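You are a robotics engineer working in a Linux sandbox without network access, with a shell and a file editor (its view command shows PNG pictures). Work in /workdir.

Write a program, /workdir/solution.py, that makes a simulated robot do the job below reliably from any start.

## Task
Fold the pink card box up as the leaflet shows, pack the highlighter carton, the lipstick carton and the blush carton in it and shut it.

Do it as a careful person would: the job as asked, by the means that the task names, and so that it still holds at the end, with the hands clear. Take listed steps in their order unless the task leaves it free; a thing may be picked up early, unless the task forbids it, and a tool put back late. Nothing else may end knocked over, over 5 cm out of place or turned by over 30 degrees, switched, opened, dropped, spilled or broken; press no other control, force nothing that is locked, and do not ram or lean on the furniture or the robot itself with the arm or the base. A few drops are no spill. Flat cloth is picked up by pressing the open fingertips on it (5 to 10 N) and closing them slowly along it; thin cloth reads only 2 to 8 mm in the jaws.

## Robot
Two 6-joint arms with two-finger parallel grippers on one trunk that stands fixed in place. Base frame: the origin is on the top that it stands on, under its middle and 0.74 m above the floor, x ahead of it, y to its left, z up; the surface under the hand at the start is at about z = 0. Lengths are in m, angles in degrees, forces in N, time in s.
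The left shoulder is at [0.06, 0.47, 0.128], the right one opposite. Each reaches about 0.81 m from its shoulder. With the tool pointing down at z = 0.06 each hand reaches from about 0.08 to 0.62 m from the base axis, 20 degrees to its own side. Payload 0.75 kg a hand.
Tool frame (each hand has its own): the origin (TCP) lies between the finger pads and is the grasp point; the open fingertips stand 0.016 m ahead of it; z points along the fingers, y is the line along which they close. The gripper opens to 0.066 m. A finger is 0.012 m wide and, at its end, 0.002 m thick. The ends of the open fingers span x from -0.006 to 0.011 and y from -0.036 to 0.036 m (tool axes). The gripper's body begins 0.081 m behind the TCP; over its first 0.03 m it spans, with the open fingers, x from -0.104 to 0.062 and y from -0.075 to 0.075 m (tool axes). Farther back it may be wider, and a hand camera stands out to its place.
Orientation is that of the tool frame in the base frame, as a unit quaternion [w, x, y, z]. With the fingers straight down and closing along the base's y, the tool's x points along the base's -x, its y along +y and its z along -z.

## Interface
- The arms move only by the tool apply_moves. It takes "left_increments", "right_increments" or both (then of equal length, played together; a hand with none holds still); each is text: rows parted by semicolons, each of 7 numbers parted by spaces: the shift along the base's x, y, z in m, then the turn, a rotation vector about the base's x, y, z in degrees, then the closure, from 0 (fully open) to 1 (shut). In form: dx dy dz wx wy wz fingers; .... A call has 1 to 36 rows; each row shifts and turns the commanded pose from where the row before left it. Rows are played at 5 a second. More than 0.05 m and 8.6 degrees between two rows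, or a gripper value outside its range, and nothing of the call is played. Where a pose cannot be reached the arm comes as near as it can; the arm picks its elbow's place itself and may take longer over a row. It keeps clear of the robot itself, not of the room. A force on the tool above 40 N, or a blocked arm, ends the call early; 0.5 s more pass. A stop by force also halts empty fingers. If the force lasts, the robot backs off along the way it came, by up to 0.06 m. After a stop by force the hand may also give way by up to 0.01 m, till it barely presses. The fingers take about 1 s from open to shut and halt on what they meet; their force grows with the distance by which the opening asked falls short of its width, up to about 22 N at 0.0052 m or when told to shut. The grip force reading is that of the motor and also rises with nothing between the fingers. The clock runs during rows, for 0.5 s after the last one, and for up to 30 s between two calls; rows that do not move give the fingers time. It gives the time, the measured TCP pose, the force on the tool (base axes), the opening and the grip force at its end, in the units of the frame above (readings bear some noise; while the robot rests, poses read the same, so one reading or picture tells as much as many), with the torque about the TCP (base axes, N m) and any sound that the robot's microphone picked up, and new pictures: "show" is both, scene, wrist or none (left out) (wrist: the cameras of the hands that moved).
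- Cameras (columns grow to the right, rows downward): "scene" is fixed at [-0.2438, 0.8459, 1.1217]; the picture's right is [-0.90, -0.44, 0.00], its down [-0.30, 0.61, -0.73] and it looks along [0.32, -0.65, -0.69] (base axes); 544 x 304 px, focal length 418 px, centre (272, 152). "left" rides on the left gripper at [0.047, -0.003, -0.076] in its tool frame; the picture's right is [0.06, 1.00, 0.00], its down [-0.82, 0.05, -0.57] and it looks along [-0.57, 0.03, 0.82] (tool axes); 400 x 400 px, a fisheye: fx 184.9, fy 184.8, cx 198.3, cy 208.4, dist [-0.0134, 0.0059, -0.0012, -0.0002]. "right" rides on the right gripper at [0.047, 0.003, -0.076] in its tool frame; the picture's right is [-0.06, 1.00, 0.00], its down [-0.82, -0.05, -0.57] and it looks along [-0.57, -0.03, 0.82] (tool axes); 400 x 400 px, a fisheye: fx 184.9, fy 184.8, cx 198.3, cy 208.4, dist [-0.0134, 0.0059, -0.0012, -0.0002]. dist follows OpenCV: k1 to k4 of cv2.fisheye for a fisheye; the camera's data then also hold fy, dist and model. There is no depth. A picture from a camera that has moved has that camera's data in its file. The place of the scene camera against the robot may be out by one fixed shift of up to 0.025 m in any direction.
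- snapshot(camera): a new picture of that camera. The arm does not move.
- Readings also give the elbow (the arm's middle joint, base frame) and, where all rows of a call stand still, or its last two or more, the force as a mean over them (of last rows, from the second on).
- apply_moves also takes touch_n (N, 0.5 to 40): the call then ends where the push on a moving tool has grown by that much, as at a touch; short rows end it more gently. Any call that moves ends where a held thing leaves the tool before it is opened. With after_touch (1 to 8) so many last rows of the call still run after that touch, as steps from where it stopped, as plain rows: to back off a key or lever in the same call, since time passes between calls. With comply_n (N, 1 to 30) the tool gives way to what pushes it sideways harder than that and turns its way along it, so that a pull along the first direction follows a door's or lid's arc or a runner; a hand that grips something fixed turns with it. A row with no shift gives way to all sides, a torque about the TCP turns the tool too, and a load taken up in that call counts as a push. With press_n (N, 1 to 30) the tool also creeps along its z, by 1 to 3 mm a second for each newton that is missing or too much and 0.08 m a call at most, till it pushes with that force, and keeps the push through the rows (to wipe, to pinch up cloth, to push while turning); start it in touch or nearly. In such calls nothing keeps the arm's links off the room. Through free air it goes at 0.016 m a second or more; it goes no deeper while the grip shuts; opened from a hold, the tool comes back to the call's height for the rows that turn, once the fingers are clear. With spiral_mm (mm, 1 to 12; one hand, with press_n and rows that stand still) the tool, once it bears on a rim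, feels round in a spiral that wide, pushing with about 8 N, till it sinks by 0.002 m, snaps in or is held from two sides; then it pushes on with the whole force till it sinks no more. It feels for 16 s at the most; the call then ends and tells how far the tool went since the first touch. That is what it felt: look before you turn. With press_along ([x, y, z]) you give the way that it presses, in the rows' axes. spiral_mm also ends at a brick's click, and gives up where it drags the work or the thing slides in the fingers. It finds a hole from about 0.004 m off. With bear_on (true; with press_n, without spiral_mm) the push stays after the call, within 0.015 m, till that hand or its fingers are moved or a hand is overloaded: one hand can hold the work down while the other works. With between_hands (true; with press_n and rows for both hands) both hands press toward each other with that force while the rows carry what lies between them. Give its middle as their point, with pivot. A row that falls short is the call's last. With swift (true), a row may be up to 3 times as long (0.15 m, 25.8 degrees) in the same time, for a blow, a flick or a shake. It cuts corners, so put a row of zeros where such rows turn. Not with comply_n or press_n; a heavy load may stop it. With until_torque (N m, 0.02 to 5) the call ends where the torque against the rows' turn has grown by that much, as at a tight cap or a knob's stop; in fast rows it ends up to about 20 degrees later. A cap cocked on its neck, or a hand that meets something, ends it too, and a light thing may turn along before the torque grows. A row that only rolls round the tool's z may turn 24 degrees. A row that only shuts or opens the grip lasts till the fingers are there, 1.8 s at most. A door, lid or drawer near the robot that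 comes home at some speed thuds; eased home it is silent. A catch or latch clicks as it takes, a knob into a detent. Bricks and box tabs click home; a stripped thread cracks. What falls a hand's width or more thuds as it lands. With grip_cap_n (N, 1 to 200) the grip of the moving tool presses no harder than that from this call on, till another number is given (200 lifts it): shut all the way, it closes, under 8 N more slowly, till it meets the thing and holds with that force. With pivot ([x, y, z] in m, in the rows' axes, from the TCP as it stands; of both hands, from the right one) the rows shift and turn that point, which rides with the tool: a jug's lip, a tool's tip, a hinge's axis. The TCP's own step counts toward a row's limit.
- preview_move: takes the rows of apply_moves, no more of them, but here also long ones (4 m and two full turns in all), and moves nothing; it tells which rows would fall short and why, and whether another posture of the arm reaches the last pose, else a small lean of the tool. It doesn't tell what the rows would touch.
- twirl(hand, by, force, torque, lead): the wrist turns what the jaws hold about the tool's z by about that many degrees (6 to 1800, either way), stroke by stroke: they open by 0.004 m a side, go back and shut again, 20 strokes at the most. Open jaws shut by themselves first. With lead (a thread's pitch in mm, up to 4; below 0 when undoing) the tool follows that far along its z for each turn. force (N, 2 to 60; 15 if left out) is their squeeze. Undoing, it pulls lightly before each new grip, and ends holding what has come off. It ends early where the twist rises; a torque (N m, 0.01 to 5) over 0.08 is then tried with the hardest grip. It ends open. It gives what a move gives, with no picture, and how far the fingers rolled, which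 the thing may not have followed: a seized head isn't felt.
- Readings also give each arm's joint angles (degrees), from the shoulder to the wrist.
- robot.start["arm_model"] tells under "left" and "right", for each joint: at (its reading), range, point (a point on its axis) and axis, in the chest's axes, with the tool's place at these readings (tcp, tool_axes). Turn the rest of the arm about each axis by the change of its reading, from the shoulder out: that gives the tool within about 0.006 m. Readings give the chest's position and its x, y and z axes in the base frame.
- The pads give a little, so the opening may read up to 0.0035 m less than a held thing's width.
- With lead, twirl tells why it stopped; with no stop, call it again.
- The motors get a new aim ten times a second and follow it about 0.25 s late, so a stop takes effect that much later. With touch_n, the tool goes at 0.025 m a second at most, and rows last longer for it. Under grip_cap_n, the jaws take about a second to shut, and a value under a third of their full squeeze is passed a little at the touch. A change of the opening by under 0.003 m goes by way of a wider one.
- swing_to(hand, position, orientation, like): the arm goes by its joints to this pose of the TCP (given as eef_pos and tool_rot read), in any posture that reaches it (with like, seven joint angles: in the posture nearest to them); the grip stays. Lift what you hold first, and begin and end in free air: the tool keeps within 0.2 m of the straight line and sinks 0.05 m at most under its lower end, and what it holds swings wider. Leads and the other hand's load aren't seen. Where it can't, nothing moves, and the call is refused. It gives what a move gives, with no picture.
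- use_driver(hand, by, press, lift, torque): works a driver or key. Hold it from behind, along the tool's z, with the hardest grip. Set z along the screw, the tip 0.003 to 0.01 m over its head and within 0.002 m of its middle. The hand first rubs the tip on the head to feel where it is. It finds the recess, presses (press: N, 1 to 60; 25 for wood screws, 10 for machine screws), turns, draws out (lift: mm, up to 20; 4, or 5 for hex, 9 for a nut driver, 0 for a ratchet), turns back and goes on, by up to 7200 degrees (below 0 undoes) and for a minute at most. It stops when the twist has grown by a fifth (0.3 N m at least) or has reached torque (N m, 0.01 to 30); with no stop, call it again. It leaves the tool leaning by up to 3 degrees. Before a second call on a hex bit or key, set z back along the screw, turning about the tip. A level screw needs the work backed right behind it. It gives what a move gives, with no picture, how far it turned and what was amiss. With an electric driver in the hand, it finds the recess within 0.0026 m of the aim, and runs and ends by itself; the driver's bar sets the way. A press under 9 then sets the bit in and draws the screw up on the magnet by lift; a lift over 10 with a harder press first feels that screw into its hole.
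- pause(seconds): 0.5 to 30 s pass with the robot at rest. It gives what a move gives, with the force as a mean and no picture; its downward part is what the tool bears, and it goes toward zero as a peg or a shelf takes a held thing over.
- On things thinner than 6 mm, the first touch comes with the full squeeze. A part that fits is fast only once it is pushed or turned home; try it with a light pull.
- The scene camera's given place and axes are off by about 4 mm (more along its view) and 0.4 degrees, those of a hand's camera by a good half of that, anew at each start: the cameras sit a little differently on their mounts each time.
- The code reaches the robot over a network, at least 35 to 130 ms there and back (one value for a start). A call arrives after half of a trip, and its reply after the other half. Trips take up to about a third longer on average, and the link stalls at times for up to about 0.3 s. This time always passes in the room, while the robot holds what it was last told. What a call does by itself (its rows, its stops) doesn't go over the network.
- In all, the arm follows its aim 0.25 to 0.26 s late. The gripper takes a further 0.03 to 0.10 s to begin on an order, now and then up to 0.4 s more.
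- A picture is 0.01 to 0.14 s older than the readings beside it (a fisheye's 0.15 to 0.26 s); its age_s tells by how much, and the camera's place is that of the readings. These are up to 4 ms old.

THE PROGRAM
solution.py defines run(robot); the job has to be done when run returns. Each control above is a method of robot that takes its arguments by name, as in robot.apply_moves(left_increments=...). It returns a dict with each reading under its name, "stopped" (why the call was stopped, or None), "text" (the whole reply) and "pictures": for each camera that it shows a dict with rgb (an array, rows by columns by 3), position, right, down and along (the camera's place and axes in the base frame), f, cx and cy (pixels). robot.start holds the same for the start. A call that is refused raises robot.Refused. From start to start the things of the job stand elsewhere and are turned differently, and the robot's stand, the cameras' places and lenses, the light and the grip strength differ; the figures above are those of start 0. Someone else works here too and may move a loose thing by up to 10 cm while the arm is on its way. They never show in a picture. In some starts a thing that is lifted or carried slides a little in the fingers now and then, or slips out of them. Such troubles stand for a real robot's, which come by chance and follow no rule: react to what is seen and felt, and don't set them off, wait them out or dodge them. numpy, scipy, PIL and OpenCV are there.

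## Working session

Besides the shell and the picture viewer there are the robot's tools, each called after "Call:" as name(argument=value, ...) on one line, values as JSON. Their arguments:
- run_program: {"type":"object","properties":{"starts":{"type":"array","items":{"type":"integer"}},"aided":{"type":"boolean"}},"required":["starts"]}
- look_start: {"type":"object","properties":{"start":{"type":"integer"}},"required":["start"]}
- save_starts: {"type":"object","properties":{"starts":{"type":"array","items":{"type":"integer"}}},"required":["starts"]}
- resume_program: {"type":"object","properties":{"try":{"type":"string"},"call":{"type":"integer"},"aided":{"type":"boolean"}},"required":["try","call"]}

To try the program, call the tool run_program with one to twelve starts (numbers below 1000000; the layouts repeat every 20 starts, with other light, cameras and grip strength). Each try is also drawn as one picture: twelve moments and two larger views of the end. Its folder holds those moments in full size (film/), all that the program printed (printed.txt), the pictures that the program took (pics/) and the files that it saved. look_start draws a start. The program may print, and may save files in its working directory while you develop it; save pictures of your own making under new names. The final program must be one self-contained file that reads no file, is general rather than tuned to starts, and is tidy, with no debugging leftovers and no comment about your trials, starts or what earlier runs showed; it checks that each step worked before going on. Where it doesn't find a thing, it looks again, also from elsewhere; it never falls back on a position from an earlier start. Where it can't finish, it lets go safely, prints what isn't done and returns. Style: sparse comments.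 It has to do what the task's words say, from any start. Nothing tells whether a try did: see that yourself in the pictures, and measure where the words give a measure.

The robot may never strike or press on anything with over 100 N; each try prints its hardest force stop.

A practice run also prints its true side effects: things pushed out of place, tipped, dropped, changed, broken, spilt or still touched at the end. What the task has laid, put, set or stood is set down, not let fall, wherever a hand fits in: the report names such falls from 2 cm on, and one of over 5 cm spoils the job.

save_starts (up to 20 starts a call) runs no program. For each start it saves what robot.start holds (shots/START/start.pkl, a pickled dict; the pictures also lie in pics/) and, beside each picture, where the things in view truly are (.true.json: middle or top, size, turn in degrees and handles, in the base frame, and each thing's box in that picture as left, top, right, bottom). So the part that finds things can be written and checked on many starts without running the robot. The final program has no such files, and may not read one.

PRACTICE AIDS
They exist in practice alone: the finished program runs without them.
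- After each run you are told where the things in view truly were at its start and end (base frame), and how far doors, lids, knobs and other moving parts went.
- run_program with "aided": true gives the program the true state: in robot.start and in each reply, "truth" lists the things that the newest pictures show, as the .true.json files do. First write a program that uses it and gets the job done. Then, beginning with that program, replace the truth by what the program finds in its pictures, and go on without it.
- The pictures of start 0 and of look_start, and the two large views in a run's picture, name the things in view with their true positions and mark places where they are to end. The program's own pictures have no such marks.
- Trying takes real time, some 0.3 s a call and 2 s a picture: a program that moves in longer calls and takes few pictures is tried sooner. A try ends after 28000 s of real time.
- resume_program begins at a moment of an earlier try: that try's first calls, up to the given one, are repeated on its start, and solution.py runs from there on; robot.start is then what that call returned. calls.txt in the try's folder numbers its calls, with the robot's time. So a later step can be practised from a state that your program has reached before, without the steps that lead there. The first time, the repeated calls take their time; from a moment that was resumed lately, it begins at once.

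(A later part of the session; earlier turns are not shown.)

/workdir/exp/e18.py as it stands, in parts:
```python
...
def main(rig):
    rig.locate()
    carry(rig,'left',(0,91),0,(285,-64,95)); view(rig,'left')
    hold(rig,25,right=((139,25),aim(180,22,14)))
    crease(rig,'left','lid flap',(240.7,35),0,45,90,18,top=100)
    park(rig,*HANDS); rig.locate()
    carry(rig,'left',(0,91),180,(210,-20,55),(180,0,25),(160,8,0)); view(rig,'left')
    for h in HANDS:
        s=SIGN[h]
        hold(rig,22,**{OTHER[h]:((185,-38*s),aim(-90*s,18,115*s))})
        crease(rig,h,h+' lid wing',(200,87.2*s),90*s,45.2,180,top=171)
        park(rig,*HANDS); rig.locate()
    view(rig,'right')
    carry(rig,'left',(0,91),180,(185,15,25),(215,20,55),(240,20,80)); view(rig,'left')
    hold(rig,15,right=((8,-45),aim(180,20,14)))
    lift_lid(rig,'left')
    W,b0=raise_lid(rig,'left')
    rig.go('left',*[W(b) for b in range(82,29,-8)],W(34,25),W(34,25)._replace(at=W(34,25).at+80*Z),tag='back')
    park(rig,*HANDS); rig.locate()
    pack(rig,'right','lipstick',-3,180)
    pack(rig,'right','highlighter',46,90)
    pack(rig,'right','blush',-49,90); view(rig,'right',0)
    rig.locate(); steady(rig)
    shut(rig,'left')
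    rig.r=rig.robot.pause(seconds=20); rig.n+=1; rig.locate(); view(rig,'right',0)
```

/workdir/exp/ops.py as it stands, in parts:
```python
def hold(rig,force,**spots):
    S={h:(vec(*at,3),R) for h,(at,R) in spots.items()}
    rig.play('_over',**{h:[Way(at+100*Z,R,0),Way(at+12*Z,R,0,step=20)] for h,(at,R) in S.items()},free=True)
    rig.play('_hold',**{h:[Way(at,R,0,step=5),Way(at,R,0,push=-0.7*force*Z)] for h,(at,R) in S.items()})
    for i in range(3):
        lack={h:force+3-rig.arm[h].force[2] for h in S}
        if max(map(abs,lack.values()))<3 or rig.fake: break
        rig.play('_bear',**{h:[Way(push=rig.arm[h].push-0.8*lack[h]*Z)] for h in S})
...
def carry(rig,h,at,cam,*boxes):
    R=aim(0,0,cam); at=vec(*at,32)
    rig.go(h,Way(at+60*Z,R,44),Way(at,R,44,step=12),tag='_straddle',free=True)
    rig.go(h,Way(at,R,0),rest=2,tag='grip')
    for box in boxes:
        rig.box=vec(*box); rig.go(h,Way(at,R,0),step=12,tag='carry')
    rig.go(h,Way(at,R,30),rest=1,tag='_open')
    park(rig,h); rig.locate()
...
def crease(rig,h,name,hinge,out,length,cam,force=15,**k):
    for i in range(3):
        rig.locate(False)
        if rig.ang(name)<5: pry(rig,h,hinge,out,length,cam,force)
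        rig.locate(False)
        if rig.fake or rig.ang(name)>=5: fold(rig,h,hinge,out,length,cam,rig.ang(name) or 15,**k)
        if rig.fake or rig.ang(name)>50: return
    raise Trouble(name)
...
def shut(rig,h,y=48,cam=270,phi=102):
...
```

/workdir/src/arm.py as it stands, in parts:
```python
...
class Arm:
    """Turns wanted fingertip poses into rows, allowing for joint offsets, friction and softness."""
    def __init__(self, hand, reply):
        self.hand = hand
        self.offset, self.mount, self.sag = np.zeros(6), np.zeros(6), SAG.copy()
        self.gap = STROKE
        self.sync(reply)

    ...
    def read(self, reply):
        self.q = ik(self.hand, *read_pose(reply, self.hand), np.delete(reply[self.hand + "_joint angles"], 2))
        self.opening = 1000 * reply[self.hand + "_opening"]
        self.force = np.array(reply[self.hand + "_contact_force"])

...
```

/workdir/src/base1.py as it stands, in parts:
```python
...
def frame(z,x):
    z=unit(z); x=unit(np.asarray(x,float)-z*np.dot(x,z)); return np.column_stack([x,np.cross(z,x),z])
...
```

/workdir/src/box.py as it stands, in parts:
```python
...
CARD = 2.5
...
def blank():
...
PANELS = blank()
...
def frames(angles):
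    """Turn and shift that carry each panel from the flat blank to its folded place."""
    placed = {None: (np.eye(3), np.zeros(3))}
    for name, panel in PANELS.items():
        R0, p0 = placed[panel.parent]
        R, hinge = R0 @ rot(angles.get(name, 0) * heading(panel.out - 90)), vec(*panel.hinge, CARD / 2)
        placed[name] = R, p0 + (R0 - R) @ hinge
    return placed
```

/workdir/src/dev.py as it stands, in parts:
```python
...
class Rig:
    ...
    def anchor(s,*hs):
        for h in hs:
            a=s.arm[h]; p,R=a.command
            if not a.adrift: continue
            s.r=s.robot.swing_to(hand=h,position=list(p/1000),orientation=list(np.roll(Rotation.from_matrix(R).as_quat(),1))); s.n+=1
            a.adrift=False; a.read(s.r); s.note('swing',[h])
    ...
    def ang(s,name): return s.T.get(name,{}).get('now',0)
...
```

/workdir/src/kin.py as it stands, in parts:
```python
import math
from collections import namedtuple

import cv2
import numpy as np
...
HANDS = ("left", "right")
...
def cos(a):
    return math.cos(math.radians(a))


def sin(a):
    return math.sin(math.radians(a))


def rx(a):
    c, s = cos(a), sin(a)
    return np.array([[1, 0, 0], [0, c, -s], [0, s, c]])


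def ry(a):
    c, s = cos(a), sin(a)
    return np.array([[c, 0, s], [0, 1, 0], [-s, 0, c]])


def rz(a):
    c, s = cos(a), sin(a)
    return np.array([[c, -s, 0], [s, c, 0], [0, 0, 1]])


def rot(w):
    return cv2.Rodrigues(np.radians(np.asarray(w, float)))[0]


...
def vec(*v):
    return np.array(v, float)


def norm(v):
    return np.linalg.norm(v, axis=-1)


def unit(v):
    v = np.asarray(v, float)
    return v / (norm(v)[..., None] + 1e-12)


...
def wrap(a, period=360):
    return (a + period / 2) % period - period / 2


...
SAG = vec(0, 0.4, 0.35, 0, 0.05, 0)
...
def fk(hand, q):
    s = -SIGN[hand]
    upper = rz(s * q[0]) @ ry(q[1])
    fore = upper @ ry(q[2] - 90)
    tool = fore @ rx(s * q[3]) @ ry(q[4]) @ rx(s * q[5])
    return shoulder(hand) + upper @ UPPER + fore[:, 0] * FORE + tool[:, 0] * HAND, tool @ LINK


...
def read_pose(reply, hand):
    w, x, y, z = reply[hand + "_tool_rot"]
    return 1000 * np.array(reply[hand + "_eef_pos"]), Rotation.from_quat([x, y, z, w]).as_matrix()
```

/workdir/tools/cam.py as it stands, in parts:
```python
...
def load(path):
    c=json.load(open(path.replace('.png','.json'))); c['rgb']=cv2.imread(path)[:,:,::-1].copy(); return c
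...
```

```bash
cd /workdir && python3 - <<'E'
s=open('exp/e18.py').read()
a=s.index("    carry(rig,'left',(0,91),0,(285"); b=s.index("    carry(rig,'left',(0,91),180,(210")
s=(s[:a]+s[b:]).replace("(0,91),180","(0,91),0")
open('exp/e19.py','w').write(s)
E
./mk 029:194 ops e19; python3 tools/dry.py 029:194 | grep -v 'NEAR [12][0-9]'
```

```text
#199 carry |l[0 91 32] ['78 15 104 0 59 -72; NEAR 3 l_d405 pole '] 
t=753
```

Call:
resume_program(try="029_start2", call=194, aided=true)

```text
start 2: the program ran to its end; ended at 792 s after 138 calls; force stops 0; side effects: none; picture: runs/030_start2/film.png
truly, at the start (base frame, m): pink card box middle [0.192, -0.033, 0.001], turned -98.0 degrees; highlighter carton middle [0.066, -0.263, 0.017], turned -83.0 degrees; pink card box inside top [0.194, -0.034, 0.003], turned -98.0 degrees; lipstick carton middle [0.154, -0.261, 0.019], turned -94.0 degrees; blush carton middle [0.242, -0.259, 0.017], turned -97.0 degrees; white wash cloth middle [0.305, -0.442, 0.019], its own corners [[0.378, -0.394, 0.003], [0.371, -0.505, 0.003], [0.236, -0.401, 0.003], [0.378, -0.367, 0.013]], 36% lying open; lilac tray middle [0.44, -0.705, 0.018], turned -90.0 degrees; pink card box right lid wing middle [0.358, -0.165, 0.001], turned to 0.0 degrees (shut 90.0, open 0.0); narrow work board middle [0.154, -0.261, 0.004], turned -89.0 degrees; pink card box right back ear middle [0.266, -0.162, 0.001], turned to 0.0 degrees (shut 90.0, open 0.0); white tray middle [0.125, -0.662, 0.018], turned -90.0 degrees
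truly, at the end (base frame, m): pink card box middle [0.24, 0.022, 0.001], turned -10.0 degrees; highlighter carton middle [0.197, 0.031, 0.012], turned -100.0 degrees; pink card box inside top [0.241, 0.024, 0.003], turned -10.0 degrees; lipstick carton middle [0.244, 0.024, 0.014], turned -100.0 degrees; blush carton middle [0.291, 0.015, 0.012], turned -100.0 degrees; pink card box lid flap middle [0.283, 0.278, 0.037], turned to 0.2 degrees (shut 90.0, open 0.0); pink card box left lid wing middle [0.184, 0.212, 0.043], turned to 89.9 degrees (shut 90.0, open 0.0); pink card box lid middle [0.27, 0.197, 0.023], turned to -2.7 degrees (shut 90.0, open 0.0); pink card box right lid wing middle [0.355, 0.183, 0.043], turned to 93.2 degrees (shut 90.0, open 0.0); narrow work board middle [0.154, -0.261, 0.004], turned -89.0 degrees; pink card box back wall middle [0.256, 0.112, 0.007], turned to 12.3 degrees (shut 90.0, open 0.0); pink card box left back ear middle [0.189, 0.096, 0.027], turned to 86.2 degrees (shut 90.0, open 0.0); pink card box right back ear middle [0.313, 0.076, 0.028], turned to 85.9 degrees (shut 90.0, open 0.0); pink card box wall top middle [0.23, -0.04, 0.054], turned to 84.5 degrees (shut 90.0, open 0.0); white wash cloth middle [0.305, -0.442, 0.019], its own corners [[0.378, -0.394, 0.003], [0.371, -0.505, 0.003], [0.236, -0.401, 0.003], [0.378, -0.367, 0.013]], 36% lying open; pink card box front wall middle [0.23, -0.043, 0.028], turned to 89.5 degrees (shut 90.0, open 0.0)
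truly, parts that move: pink card box right lid wing turns from 90 (shut) to 0 (open) degrees: 0 at the start, 0 to 172 on the way, 93.2 at the end; pink card box right back ear turns from 90 (shut) to 0 (open) degrees: 0 at the start, 0 to 87.2 on the way, 85.9 at the end; pink card box left lid wing turns from 90 (shut) to 0 (open) degrees: 0.3 at the start, 0.3 to 172 on the way, 89.9 at the end; pink card box lid turns from 90 (shut) to 0 (open) degrees: 0.1 at the start, -3.3 to 1.6 on the way, -2.7 at the end; pink card box left back ear turns from 90 (shut) to 0 (open) degrees: 86 at the start, 85.9 to 88.1 on the way, 86.2 at the end; pink card box lid flap turns from 90 (shut) to 0 (open) degrees: 0 at the start, 0 to 9.9 on the way, 0.2 at the end; pink card box back wall turns from 90 (shut) to 0 (open) degrees: -0.1 at the start, -0.9 to 57.4 on the way, 12.3 at the end; pink card box left side turns from 90 (shut) to 0 (open) degrees: 90.5 at the start, 90.1 to 90.5 on the way, 90.1 at the end
```

```bash
cd /workdir; ./pr 0 200 | grep -v -e ' behind ' -e ' over ' -e ' grip ' -e ' set ' -e 'carry' -e ' down |r' -e ' open ' -e ' fold ' -e ' park '
```

```text
runs/030_start2
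#194 start |l[315 -5 160] e[-0.4 -2.3 -0.4] F[3 2 -2] |r[-182 46 160] e[0.2 0.4 0.1] F[3 -4 0]  pink(288 -65 1 95/0) lf=0
#215 push |l[199.8 131.1 0.5] e[-0.2 1.7 1.7] F[-5 22 3]  
#216 lift |l[199.7 130.8 4.9] e[-0.3 3.3 -6.3] F[2 13 -3]  llw=6
#217 lift |l[200 124 25] e[0.1 9.6 -6.6] F[-7 21 6]  llw=34
#218 off |l[200 140 10] e[-0.4 1. -2.9] F[6 -7 -1]  llw=14
#225 press |l[200. 53.6 7.7] e[0. -0.3 -0. ] F[-4 5 3]  llw=172
#226 back |l[199 98 71] e[-0.8 -0.9 -0.4] F[-1 1 -4]  llw=92
#238 push |r[201.6 -131.8 0.5] e[1.6 -2.4 1. ] F[-6 -23 4]  
#239 lift |r[201.9 -131.6 3.7] e[1.9 -4. -8.2] F[2 -14 -4]  rlw=5
#240 lift |r[202 -125 24] e[2.2 -10.8 -8.3] F[-7 -23 6]  rlw=31
#241 off |r[200.6 -140.5 7.8] e[0.6 -1.9 -5.5] F[6 6 -2]  rlw=11
#248 press |r[202.1 -55.4 7.3] e[2.1 -1.5 -0.4] F[-1 -4 8]  rlw=172
#249 back |r[200 -101 65] e[0.1 -1.8 -6.5] F[-1 0 -4]  rlw=93
#268 lift |l[121 89 130] e[-0.9 2.3 0.4] F[8 3 -4] o1.4  rbe=87 bw=57 l=2 lbe=88
#269 down |l[180 87 142] e[-0.3 0.7 1.3] F[0 0 -3]  rbe=86 bw=18 lbe=86
#271 raise |l[155 47 136] e[-0.5 1.6 -0.2] F[5 3 -2]  
#272 raise |l[67 48 156] e[-0.9 2.5 0.8] F[6 3 -2]  
#273 back |l[240 44 164] e[2.6 -1. 0.6] F[0 0 -3]  
#276 snap right  
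#284 snap right  
#292 snap right  
#304 steady |r[-65 -55 56] e[-0.2 2.5 -0.4] F[0 -1 15]  
#306 raise |l[153 50 136] e[-1.5 2.1 -0.2] F[5 3 -2]  bw=12
#307 raise |l[67 51 156] e[-0.1 2.7 0.9] F[6 3 -2]  
#308 lid |l[24 50 145] e[-0.1 2.1 -1.7] F[-7 -4 1]  
#309 lid |l[2 50 130] e[0.5 2. -2.9] F[-6 -4 1]  
#310 reach |l[-2 51 128] e[-0.4 3.1 -2.1] F[-6 -4 1]  
#311 land |l[-40 51 145] e[0.8 3. -0.7] F[7 4 -2]  
#312 flap |l[-45 50 132] e[0.5 1.6 -1. ] F[5 3 -1]  
#313 flap |l[-46 49 120] e[1.2 0.9 -0.5] F[7 3 -2]  
#314 flap |l[-47 47 105] e[1.4 -0.8 -0.9] F[8 4 -2]  
#315 flap |l[-45 47 92] e[2.9 -1.5 -0.3] F[9 3 -1]  
#316 flap |l[-44 46 86] e[3.4 -1.9 0.3] F[9 4 -2]  
#317 flap |l[-47 45 76] e[3.4 -2.9 0.5] F[-2 -1 3]  
#318 flap |l[-48 45 64] e[3.3 -2.8 1.5] F[-2 -2 3]  
#319 level |l[-3 49 70] e[0.1 1.3 -2.3] F[-10 -4 0]  
#320 press |l[-6 52 63] e[0. 3.7 -4.9] F[-10 -4 0]  
#321 press |l[-6 51 60] e[0.6 3.1 -3. ] F[2 1 0]  
#322 press |l[-7 50 56] e[0.1 2.4 -1.7] F[-1 0 1]  
#323 press |l[-7 50 51] e[0.4 2.4 -1.3] F[-1 -1 2]  
#324 ease |l[-8 49 63] e[0. 0.8 -2. ] F[-1 0 -4]  
#325 ease |l[-7 49 172] e[0.3 1.2 -3.5] F[0 0 -4]  
#328 snap right  
t=792
```

```bash
cd /workdir
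python3 - <<'E'
s=open('exp/e18.py').read()
a=s.index("    carry(rig,'left',(0,91),0,(285"); b=s.index("    hold(rig,25")
s=(s[:a]+s[b:]).replace("(0,91),180","(0,91),0").replace("90,18,top","90,25,top").replace("hold(rig,25","hold(rig,27").replace("(160,8,0)","(172,12,0)").replace("(180,0,25)","(190,10,25)").replace("(210,-20,55)","(225,-15,55)")
open('exp/e19.py','w').write(s)
s=open('exp/ops.py').read().replace("rig.ang(name)>50","rig.ang(name)>40"); open('exp/ops.py','w').write(s)
E
./mk 029:168 ops e19; python3 tools/dry.py 029:168 | grep -v 'NEAR [12][0-9]'
```

```text
t=740
```

Call:
resume_program(try="029_start2", call=168, aided=true)

```text
start 2: the program ran to its end; ended at 782 s after 159 calls; force stops 0; side effects: none; picture: runs/031_start2/film.png
truly, at the start (base frame, m): pink card box middle [0.192, -0.033, 0.001], turned -98.0 degrees; highlighter carton middle [0.066, -0.263, 0.017], turned -83.0 degrees; pink card box inside top [0.194, -0.034, 0.003], turned -98.0 degrees; lipstick carton middle [0.154, -0.261, 0.019], turned -94.0 degrees; blush carton middle [0.242, -0.259, 0.017], turned -97.0 degrees; white wash cloth middle [0.305, -0.442, 0.019], its own corners [[0.378, -0.394, 0.003], [0.371, -0.505, 0.003], [0.236, -0.401, 0.003], [0.378, -0.367, 0.013]], 36% lying open; lilac tray middle [0.44, -0.705, 0.018], turned -90.0 degrees; pink card box right lid wing middle [0.358, -0.165, 0.001], turned to 0.0 degrees (shut 90.0, open 0.0); narrow work board middle [0.154, -0.261, 0.004], turned -89.0 degrees; pink card box right back ear middle [0.266, -0.162, 0.001], turned to 0.0 degrees (shut 90.0, open 0.0); white tray middle [0.125, -0.662, 0.018], turned -90.0 degrees
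truly, at the end (base frame, m): pink card box middle [0.242, 0.023, 0.001], turned -10.0 degrees; highlighter carton middle [0.199, 0.033, 0.012], turned -101.0 degrees; pink card box inside top [0.243, 0.024, 0.003], turned -10.0 degrees; lipstick carton middle [0.246, 0.024, 0.014], turned -100.0 degrees; blush carton middle [0.289, 0.017, 0.012], turned -100.0 degrees; narrow work board middle [0.154, -0.261, 0.004], turned -89.0 degrees; pink card box back wall middle [0.254, 0.088, 0.028], turned to 87.8 degrees (shut 90.0, open 0.0); pink card box left back ear middle [0.192, 0.096, 0.027], turned to 89.5 degrees (shut 90.0, open 0.0); pink card box right back ear middle [0.315, 0.074, 0.028], turned to 89.5 degrees (shut 90.0, open 0.0); pink card box wall top middle [0.231, -0.039, 0.054], turned to 84.8 degrees (shut 90.0, open 0.0); white wash cloth middle [0.305, -0.442, 0.019], its own corners [[0.378, -0.394, 0.003], [0.371, -0.505, 0.003], [0.236, -0.401, 0.003], [0.378, -0.367, 0.013]], 36% lying open; pink card box front wall middle [0.231, -0.042, 0.028], turned to 89.5 degrees (shut 90.0, open 0.0); pink card box lid middle [0.244, 0.029, 0.051], turned to 94.7 degrees (shut 90.0, open 0.0); pink card box inner wall middle [0.232, -0.036, 0.028], turned to 94.7 degrees (shut 90.0, open 0.0); pink card box lid flap middle [0.233, -0.032, 0.026], turned to 84.9 degrees (shut 90.0, open 0.0); pink card box left lid wing middle [0.157, 0.042, 0.031], turned to 89.9 degrees (shut 90.0, open 0.0)
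truly, parts that move: pink card box right lid wing turns from 90 (shut) to 0 (open) degrees: 0 at the start, 0 to 172 on the way, 91.2 at the end; pink card box right back ear turns from 90 (shut) to 0 (open) degrees: 0 at the start, 0 to 90 on the way, 89.5 at the end; pink card box left lid wing turns from 90 (shut) to 0 (open) degrees: 0.3 at the start, 0.3 to 172 on the way, 89.9 at the end; pink card box lid turns from 90 (shut) to 0 (open) degrees: 0.1 at the start, -0.7 to 94.7 on the way, 94.7 at the end; pink card box left back ear turns from 90 (shut) to 0 (open) degrees: 86 at the start, 85.9 to 90 on the way, 89.5 at the end; pink card box lid flap turns from 90 (shut) to 0 (open) degrees: 0 at the start, 0 to 100.2 on the way, 84.9 at the end; pink card box back wall turns from 90 (shut) to 0 (open) degrees: -0.1 at the start, -0.9 to 88.1 on the way, 87.8 at the end; pink card box left side turns from 90 (shut) to 0 (open) degrees: 90.5 at the start, 90.1 to 90.5 on the way, 90.1 at the end
```

```bash
cd /workdir; ./pr 0 200 | grep -v -e ' behind ' -e ' over ' -e ' grip ' -e ' set ' -e 'carry' -e ' down |r' -e ' open ' -e ' fold ' -e ' park ' -e 'snap right *$'
```

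```text
runs/031_start2
#168 start |l[317 -3 162] e[1.1 -0.6 1.9] F[-4 -4 1] |r[-182 47 158] e[-0.2 0.7 -1.6] F[1 -2 0]  pink(287 -67 1 95/0)
#180 push |l[283.8 34.2 0.4] e[1.1 -0.8 1.1] F[26 0 -2]  
#181 lift |l[283 35 8] e[2.4 -0.5 -3.4] F[19 -2 -4]  pink(288 -67 1 96/0) lf=10
#182 lift |l[277 35 25] e[9.2 -0.4 -6.7] F[23 1 8]  lf=33
#183 off |l[293 35 13] e[0.8 0.3 -0.4] F[-5 -2 -1]  lf=13
#188 press |l[236 34 36] e[-0. -0.8 1.3] F[-3 -3 2]  lf=99
#189 back |l[284 34 71] e[-2.2 -1.3 -0.2] F[0 0 -4]  lf=48
#210 push |l[199.7 131.2 0.4] e[-0.3 1.8 1.2] F[-5 22 2]  
#211 lift |l[200.1 130.2 6.4] e[0.1 2.6 -5.2] F[1 14 -5]  llw=8
#212 lift |l[200 123 25] e[0.3 8.5 -6.3] F[-5 17 4]  llw=37
#213 off |l[200 139 10] e[-0.3 0.7 -3.4] F[4 -4 -3] o63.3  llw=29
#220 press |l[201.3 52.7 7.5] e[1.3 -1.2 -0.2] F[-1 1 4]  llw=172
#221 back |l[199 98 70] e[-1.4 -1.5 -1.4] F[-1 0 -3]  llw=92
#233 push |r[200.7 -131.7 0.3] e[0.7 -2.3 1.6] F[-3 -21 2]  
#234 lift |r[201.2 -130.6 5.3] e[1.2 -3. -5.8] F[2 -13 -4]  rlw=7
#235 lift |r[202 -124 24] e[1.7 -9.3 -6.6] F[-6 -21 7]  pink(174 13 1 0/0) rlw=34
#236 off |r[199 -140 10] e[-0.5 -1.4 -2.8] F[6 8 -2]  rlw=14
#243 press |r[202.3 -55.5 7.2] e[2.3 -1.6 -0.5] F[-5 -8 7]  rlw=172
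#244 back |r[200 -100 65] e[0.3 -1.1 -6.3] F[-1 -2 -2]  rlw=93
#263 lift |l[121 88 128] e[-0.5 1.7 -1.6] F[8 3 -4] o1.4  rbe=87 bw=58 lbe=88
#264 down |l[180 86 142] e[-0.4 -0.5 0.6] F[0 0 -3]  rbe=86 llw=90 bw=19 lbe=86
#266 raise |l[154 46 135] e[-0.9 1.1 -0.6] F[5 3 -2]  l=8 bw=54 lbe=88
#267 raise |l[67 47 155] e[-0.6 1.8 0.2] F[7 3 -2]  rbe=89 bw=84 l=9
#268 back |l[239 46 164] e[1.2 1.2 0.5] F[0 1 -4]  rbe=86 bw=31 lbe=86
#299 steady |r[-66 -57 55] e[-1.3 0.4 -1. ] F[0 -1 15]  
#301 raise |l[155 48 135] e[0.2 -0. -0.8] F[5 4 -1]  l=3 lbe=88 bw=57 rbe=87
#302 raise |l[68 49 155] e[0.2 1.4 0.1] F[6 3 -2]  l=7 rbe=89 lbe=89
#303 lid |l[25 48 145] e[1. 0. -1.7] F[-6 -4 2]  l=24
#304 lid |l[3 48 131] e[1.8 0. -1.4] F[-6 -3 2]  l=39
#305 reach |l[-2 49 130] e[-0.2 0.5 -0.3] F[-6 -4 2]  l=41
#306 land |l[-41 48 146] e[0.3 0.2 -0. ] F[6 2 -2]  lf=53 l=40
#307 flap |l[-45 49 134] e[0.1 0.5 0.5] F[2 1 1]  lf=67 l=44
#308 flap |l[-47 49 122] e[-0.4 0.7 1.3] F[6 3 -1]  lf=75 l=50
#309 flap |l[-49 49 106] e[-0.5 0.7 0.4] F[6 2 -1]  lf=80 l=61 bw=83
#310 flap |l[-48 47 94] e[-0.1 -0.5 1.4] F[6 4 1]  lf=92 l=63
#311 flap |l[-47 47 86] e[0.4 -0.7 1.1] F[7 3 0]  lf=99 l=65
#312 flap |l[-49 47 78] e[0.9 -0.7 2.6] F[-2 0 5]  high(199 33 12 -11/0) pink(242 23 1 80/0) lf=100 l=69 rlw=92 bw=85
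#313 flap |l[-53 48 65] e[-1.3 -0.5 2.7] F[-6 -1 5]  blus(289 17 11 -11/0) lips(246 25 14 -11/0) lf=97 l=78 bw=86
#314 level |l[-3 48 69] e[0.8 0.2 -2.7] F[-7 -4 1]  lf=94 l=81
#315 press |l[-4 48 64] e[1.7 0.2 -4.5] F[-7 -4 1]  blus(289 17 12 -10/0) lf=93 l=85 bw=88
#316 press |l[-6 48 60] e[1.2 -0.2 -3. ] F[-1 -1 5]  lf=91 l=88
#317 press |l[-6 48 55] e[1.2 -0.3 -2.4] F[-1 0 4]  lf=88 l=91
#318 press |l[-6 48 52] e[1. -0.4 -1.1] F[-1 0 8]  lf=85 l=94
#319 ease |l[-7 47 62] e[0.8 -1.1 -3.1] F[1 0 -3]  wt=85
#320 ease |l[-6 48 170] e[0.9 0. -5.7] F[0 0 -2]  
t=782
```

```bash
cd /workdir
cp exp/ops.py exp/ops_031.py
python3 - <<'E'
import glob,cv2,numpy as np
F=sorted(glob.glob('runs/029*/pics/*left.png'))+sorted(f for f in glob.glob('runs/031*/pics/*.png') if 'scene' not in f); print(F)
I=[cv2.imread(f) for f in F]; I=[I[i] for i in (0,1,2,3,4,7,9,8)]
cv2.imwrite('v/a.png',np.vstack([np.hstack(I[:4]),np.hstack(I[4:8])]))
E
```

```text
['runs/029_start2/pics/211_left.png', 'runs/031_start2/pics/248_left.png', 'runs/031_start2/pics/297_right.png', 'runs/031_start2/pics/308_left.png', 'runs/031_start2/pics/323_right.png', 'runs/031_start2/pics/331_right.png', 'runs/031_start2/pics/340_right.png', 'runs/031_start2/pics/348_right.png', 'runs/031_start2/pics/377_right.png', 'runs/031_start2/pics/380_right.png']
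```

View /workdir/v/a.png

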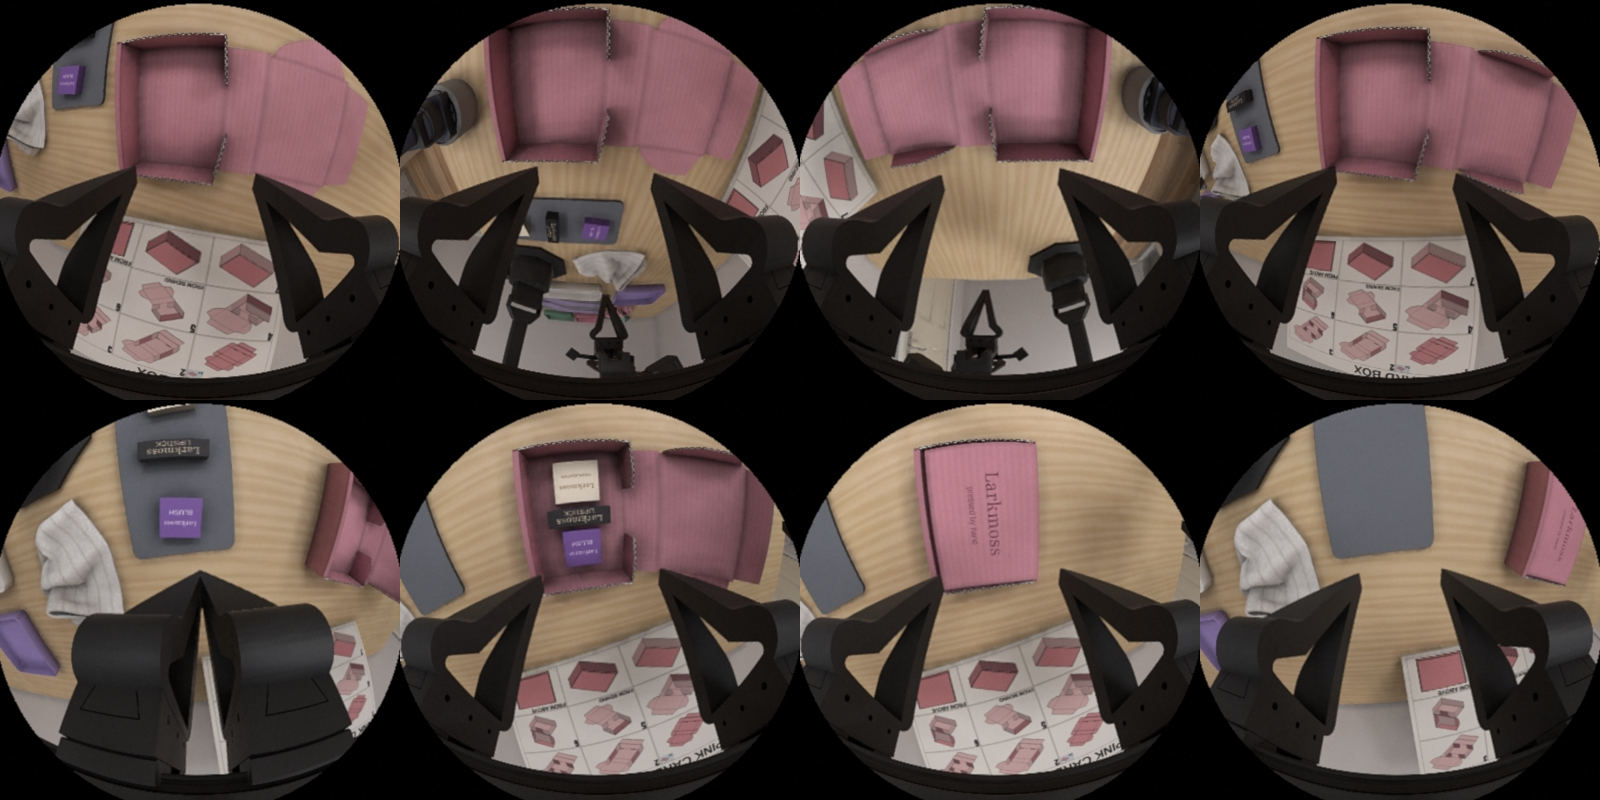

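```bash
cd /workdir && cat > src/see.py <<'E'

# ---------------------------------------------------------------- pictures


class Shot:
    """One picture of a hand's camera, with the posture that it was taken in."""

    def __init__(self, arm, reply):
        picture = reply["pictures"][arm.hand]
        p, R = read_pose(reply, arm.hand)
        self.arm, self.q = arm, arm.q
        self.seat = R.T @ (1000 * np.array(picture["position"]) - p)
        self.axes = R.T @ np.column_stack([picture[k] for k in ("right", "down", "along")])
        self.focal, self.centre = vec(picture["f"], picture["fy"]), vec(picture["cx"], picture["cy"])
        self.lens = [*picture["dist"][::-1], 1]
        raw = np.asarray(picture["rgb"], float)
        self.rgb = gaussian_filter(raw, (0.7, 0.7, 0)) + 4
        r, g, b = self.rgb.transpose(2, 0, 1)
        light = self.rgb.max(2)
        self.level = np.percentile(light, 85)
        self.lit = light > 0.33 * self.level
        self.tint, self.pink = np.log(r * b / g**2), (r + b - 2 * g) / self.level
        self.rough = gaussian_filter(abs(raw - self.rgb + 4).mean(2), 0.8) > 0.045 * self.level

    def camera(self, errors=None):
        errors = self.arm.errors if errors is None else errors
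        p, R = fk(self.arm.hand, self.q + errors[:6])
        return p + R @ (self.seat + errors[6:9]), R @ rot(errors[9:]) @ self.axes

    def project(self, points, camera=None):
        eye, axes = camera or self.camera()
        d = (points - eye) @ axes
        across = np.hypot(d[..., 0], d[..., 1]) + 1e-9
        angle = np.arctan2(across, d[..., 2])
        return self.centre + self.focal * d[..., :2] * (angle * np.polyval(self.lens, angle**2) / across)[..., None]

    def on_plane(self, pixels, z):
        eye, axes = self.camera()
        d = (pixels - self.centre) / self.focal
        angle = norm(d) / np.polyval(self.lens, norm(d) ** 2)
        rays = np.column_stack([unit(d) * np.sin(angle)[:, None], np.cos(angle)]) @ axes.T
        return eye + rays * ((z - eye[2]) / np.minimum(rays[:, 2], -0.05))[:, None]

    @cached_property
    def card(self):
        """+1 where pink card shows, -1 where something else does, 0 where it is too dark to tell."""
        plain = np.percentile(self.tint[self.lit], 15)
        return np.where(self.tint > plain + 0.27, 1.0, -1.0) * self.lit


def sample(image, pixels, order=1):
    return map_coordinates(image, [pixels[..., 1], pixels[..., 0]], order=order)


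def to_base(points, pose):
    x, y, yaw, z, roll, pitch = (*pose, 0, 0, 0)[:6]
    return points @ (rz(yaw) @ ry(pitch) @ rx(roll)).T + vec(x, y, z)


def rim(outline, spacing=5):
    corners = np.array(outline, float)
    corners = corners if cv2.contourArea(np.float32(corners), True) > 0 else corners[::-1]
    sides = [np.linspace(a, b, math.ceil(norm(b - a) / spacing), False) for a, b in zip(corners, np.roll(corners, -1, 0))]
    return np.insert(np.vstack(sides), 2, CARD / 2, 1)


RIMS = {name: rim(panel.outline) for name, panel in PANELS.items()}


def faces(eye, pose, angles):
    """The rim of each panel's face that is turned toward the eye, in the base frame."""
    rims = []
    for name, (R, p) in frames(angles).items():
        points = RIMS[name] @ R.T + p
        a, b = to_base(np.array([points[0], points[0] + R[:, 2]]), pose)
        rims.append(to_base(points + np.tanh((eye - a) @ (b - a) / 10) * CARD / 2 * R[:, 2], pose))
    return rims


def silhouette(shot, pose, angles, zoom=1):
    camera = shot.camera()
    mask = np.zeros(zoom * np.array(shot.lit.shape), np.uint8)
    for points in faces(camera[0], pose, angles):
        cv2.fillPoly(mask, [np.int32(16 * zoom * np.clip(shot.project(points, camera), -400, 800))], 1, shift=4)
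    return mask


def agreement(shot, pose, angles):
    return shot.card[silhouette(shot, pose, angles, 2)[::2, ::2] > 0].sum()


def edge_points(eye, pose, angles, part=0.5):
    return np.vstack([r + part * (np.roll(r, -1, 0) - r) for r in faces(eye, pose, angles)])


def match_edges(shot, pose, angles, reach):
    """For the model's outline: which points have a card edge nearby, where it is, its normal, and the share found."""
    camera = shot.camera()
    at, ahead = (shot.project(edge_points(camera[0], pose, angles, part), camera) for part in (0.5, 0.6))
    normal = unit(ahead - at)[:, ::-1] * (1, -1)
    mask = silhouette(shot, pose, angles, 2)
    cover = [sum(sample(mask, 2 * (at + side * d * normal), 0) for d in (1, 3, 5)) for side in (1, -1)]
    normal[cover[0] > 0] *= -1
    steps = np.arange(-reach - 3, reach + 3.1, 0.5)
    lines = at[:, None] + steps[:, None] * normal[:, None]
    card = sample(shot.card, lines, 0)
    fall = -gaussian_filter1d(sample(shot.pink, lines), 1.5, order=1, mode="nearest")
    before, here, after = fall[:, 5:-7], fall[:, 6:-6], fall[:, 7:-5]
    edge = (here >= before) & (here > after) & (here > 0.012) & (card[:, :-12] > 0) & (card[:, 12:] < 0)
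    best = np.arange(len(at)), np.where(edge, here / (1 + abs(steps[6:-6]) / reach), 0).argmax(1)
    offset = steps[6:-6][best[1]] + 0.25 * (before - after)[best] / ((before - 2 * here + after)[best] - 1e-9)
    outer = (np.minimum(*cover) == 0) & (np.maximum(*cover) == 3)
    visible = outer & (card[:, len(steps) // 2 - 6 : len(steps) // 2 + 7 : 6] != 0).all(1)
    found = outer & edge.any(1)
    return found, (at + offset[:, None] * normal)[found], normal[found], (found & visible).sum() / max(visible.sum(), 40)


def refine(shot, pose, angles, free=(), reaches=(8, 4, 2.5)):
    """Fits the pose and the free hinges to the card's edges; also gives the share of the outline that was found."""
    n = len(pose)
    x = vec(*pose, *(angles.get(name, 0) for name in free))
    leeway = vec(*(20, 20, 8, 20, 5, 5)[:n], *[4] * len(free))
    camera = shot.camera()

    def split(x):
        return x[:n], {**angles, **dict(zip(free, x[n:]))}

    for reach in reaches:
        found, seen, normal, _ = match_edges(shot, *split(x), reach)

        def misfit(y):
            pixels = shot.project(edge_points(camera[0], *split(y))[found], camera)
            return np.r_[((pixels - seen) * normal).sum(1), (y - x) / leeway]

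        x = least_squares(misfit, x, loss="cauchy", f_scale=reach / 5, x_scale=leeway, max_nfev=6).x
    return *split(x), match_edges(shot, *split(x), 2)[3]


def spread(angles):
    points = []
    for name, (R, p) in frames(angles).items():
        middle = RIMS[name].mean(0)
        points.append((middle + 0.85 * (RIMS[name][::7] - middle)) @ R.T + p)
    return np.vstack(points)


def search(shot, around, angles, shift, turn):
    """The best few poses on a grid, by how much of the model falls on card."""
    points, card = spread(angles), gaussian_filter(shot.card, 2.5)
    grid = np.mgrid[-shift : shift + 1 : 8, -shift : shift + 1 : 8, :1].reshape(3, -1).T
    ranked = []
    for yaw in around[2] + np.arange(-turn, turn + 1, 4):
        scores = sample(card, shot.project(to_base(points, (*around[:2], yaw)) + grid[:, None]), 0).mean(1)
        ranked.append((scores.max(), *(around[:2] + grid[scores.argmax(), :2]), wrap(yaw)))
    peaks = [r for i, r in enumerate(ranked) if r == max(ranked[max(0, i - 2) : i + 3])]
    return [vec(*r[1:]) for r in sorted(peaks, reverse=True)[:4]]


def find_blank(shot, around=None):
    """Pose of the flat blank as an uncalibrated camera sees it, and the share of its outline that was found."""
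    if around is None:
        rows, columns = np.nonzero(cv2.erode(np.uint8(shot.card > 0), np.ones((21, 21))))
        if not len(rows):
            return None, 0
        middle = np.median(shot.on_plane(np.column_stack([columns, rows]), 0), 0)
        guesses = search(shot, middle, {}, 120, 180)
    else:
        guesses = search(shot, around, {}, 56, 12)[:1]
    fits = [refine(shot, (*guess, 0, 0, 0), {}, reaches=(14, 10, 6, 4, 2.5))[::2] for guess in guesses]
    return max(fits, key=lambda fit: fit[1])


def calibrate(arms, sightings):
    """Fits each arm's joint offsets and camera mount, and the blank's pose, to pictures of the flat blank."""
    matches = []
    for shot, pose in sightings:
        found, seen, normal, _ = match_edges(shot, pose, {}, 2)
        matches.append((shot, edge_points(1e3 * Z, (0, 0, 0), {})[found], seen, normal))
    leeway = np.tile((1.5, 1, 1, 3, 2, 3, 3, 3, 3, 0.25, 0.25, 0.25), 2)

    def misses(x):
        errors = dict(zip(HANDS, x[:24].reshape(2, 12)))
        return [
            ((shot.project(to_base(points, x[24:]), shot.camera(errors[shot.arm.hand])) - seen) * normal).sum(1)
            for shot, points, seen, normal in matches
        ]

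    x = np.r_[np.zeros(24), sightings[-1][1][:3]]
    for scale in (5, 0.5):
        x = least_squares(lambda x: np.concatenate([*misses(x), 0.5 * x[:24] / leeway]), x, loss="soft_l1", f_scale=scale).x
    for hand, errors in zip(HANDS, x[:24].reshape(2, 12)):
        arms[hand].errors = errors
    return x[24:], [np.median(abs(miss)) for miss in misses(x)]

E
python3 - <<'E'
s=open('src/box.py').read()
s=s.replace('''    placed = {None: (np.eye(3), np.zeros(3))}
''','''    placed = {}
''').replace("placed[panel.parent]","placed.get(panel.parent, (np.eye(3), np.zeros(3)))")
open('src/box.py','w').write(s)
s=open('src/kin.py').read().replace("from collections import namedtuple\n","from collections import namedtuple\nfrom functools import cached_property\n"); open('src/kin.py','w').write(s)
s=open('src/arm.py').read()
s=s.replace("self.offset, self.mount, self.sag = np.zeros(6), np.zeros(6), SAG.copy()","self.errors, self.sag = np.zeros(12), SAG.copy()").replace("self.offset","self.errors[:6]")
open('src/arm.py','w').write(s)
E
cat > tools/lib.py <<'E'
import pickle,glob,time,sys,json
exec(compile(''.join(open(f'/workdir/src/{f}.py').read() for f in('kin','arm','box','see')),'lib','exec'))
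np.set_printoptions(precision=2,suppress=True,linewidth=200)
E
cat > tools/tcal.py <<'E'
from lib import *
Q=np.load('v/truepose.npy')
for st in (17,2,10):
    L=[r for r in pickle.load(open(f'runs/004_start{st}/log.pkl','rb')) if r['tag']=='blank']
    arms={h:Arm(h,L[0]) for h in HANDS}; S=[]; t=time.time(); around=None; sh=[]
    for r in L:
        h=list(r['pictures'])[0]; arms[h].read(r); s=Shot(arms[h],r); pose,share=find_blank(s,around); sh.append(share)
        if share>.7:
            S.append((s,pose))
            if around is None: around=pose[:3]; print(around,time.time()-t)
    t1=time.time(); box,m=calibrate(arms,S); print(st,Q[st],box,np.array(sh),np.array(m),t1-t,time.time()-t1,sep='\n  ')
    for h in HANDS: print(arms[h].errors)
E
python3 tools/tcal.py
```

```text
[194.54 -48.94  10.7 ] 2.8451614379882812
17
  [197.64 -55.25   8.22]
  [197.55 -54.69   7.79]
  [0.91 0.91 1.   0.97 0.98 0.44 0.98 0.96 0.41 0.99 0.91 0.97 0.97 0.82 0.91 0.93 0.93 0.99 0.93 0.91 1.   0.98 0.94 0.9  0.99 0.92 1.   0.98 0.85 0.92]
  [0.18 0.19 0.13 0.17 0.21 0.16 0.17 0.18 0.13 0.15 0.15 0.17 0.15 0.15 0.1  0.17 0.19 0.12 0.21 0.15 0.11 0.15 0.14 0.15 0.16 0.24 0.2  0.11]
  10.488810777664185
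  1.1349403858184814
[ 1.15  0.04 -0.02 -2.29 -1.25 -1.53 -4.29 -1.46  3.48 -0.01  0.03  0.05]
[-0.96 -0.24  0.5   1.7   0.23  2.6  -1.97  0.55 -0.31 -0.1  -0.23  0.03]
[199.21 -35.86  -4.13] 2.3639943599700928
2
  [192.27 -33.52  -8.08]
  [191.42 -33.84  -8.2 ]
  [0.91 0.92 1.   0.95 0.99 1.   0.99 0.96 0.9  0.99 0.93 1.   0.98 0.82 0.92 0.93 0.93 1.   0.94 0.87 1.   1.   0.55 0.93 0.99 0.94 0.99 0.97 0.85 0.91]
  [0.18 0.14 0.13 0.17 0.11 0.14 0.19 0.23 0.2  0.19 0.16 0.35 0.24 0.45 0.19 0.15 0.14 0.11 0.18 0.19 0.15 0.18 0.17 0.18 0.21 0.13 0.15 0.14 0.13]
  9.609492063522339
  1.1917312145233154
[ 0.24 -0.07 -0.07 -0.14 -0.12 -3.8  -0.76  2.71  0.61  0.24 -0.02 -0.01]
[-0.68 -0.   -0.02  1.47  0.7   2.31  0.95 -1.18  0.86 -0.11 -0.14  0.05]
[176.29 -60.03  28.32] 2.1854348182678223
10
  [186.05 -53.07  25.4 ]
  [189.3  -50.58  25.77]
  [0.9  0.88 0.99 0.98 0.99 0.98 0.98 0.65 0.69 1.   0.88 0.95 0.98 0.61 0.9  0.91 0.9  0.99 0.97 0.93 1.   1.   0.92 0.9  0.99 0.91 0.31 0.96 0.81 0.92]
  [0.15 0.23 0.13 0.16 0.15 0.18 0.25 0.17 0.19 0.29 0.32 0.15 0.15 0.33 0.15 0.22 0.14 0.1  0.2  0.17 0.3  0.26 0.15 0.2  0.36 0.19]
  9.79353952407837
  1.035431146621704
[ 0.8   0.24 -0.25 -3.79 -0.01 -1.49 -2.26  0.43  1.06 -0.05 -0.04 -0.01]
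[ 1.39  0.9  -1.4  -2.42 -1.45  0.85 -2.76  1.98  0.78 -0.21 -0.26 -0.03]
```

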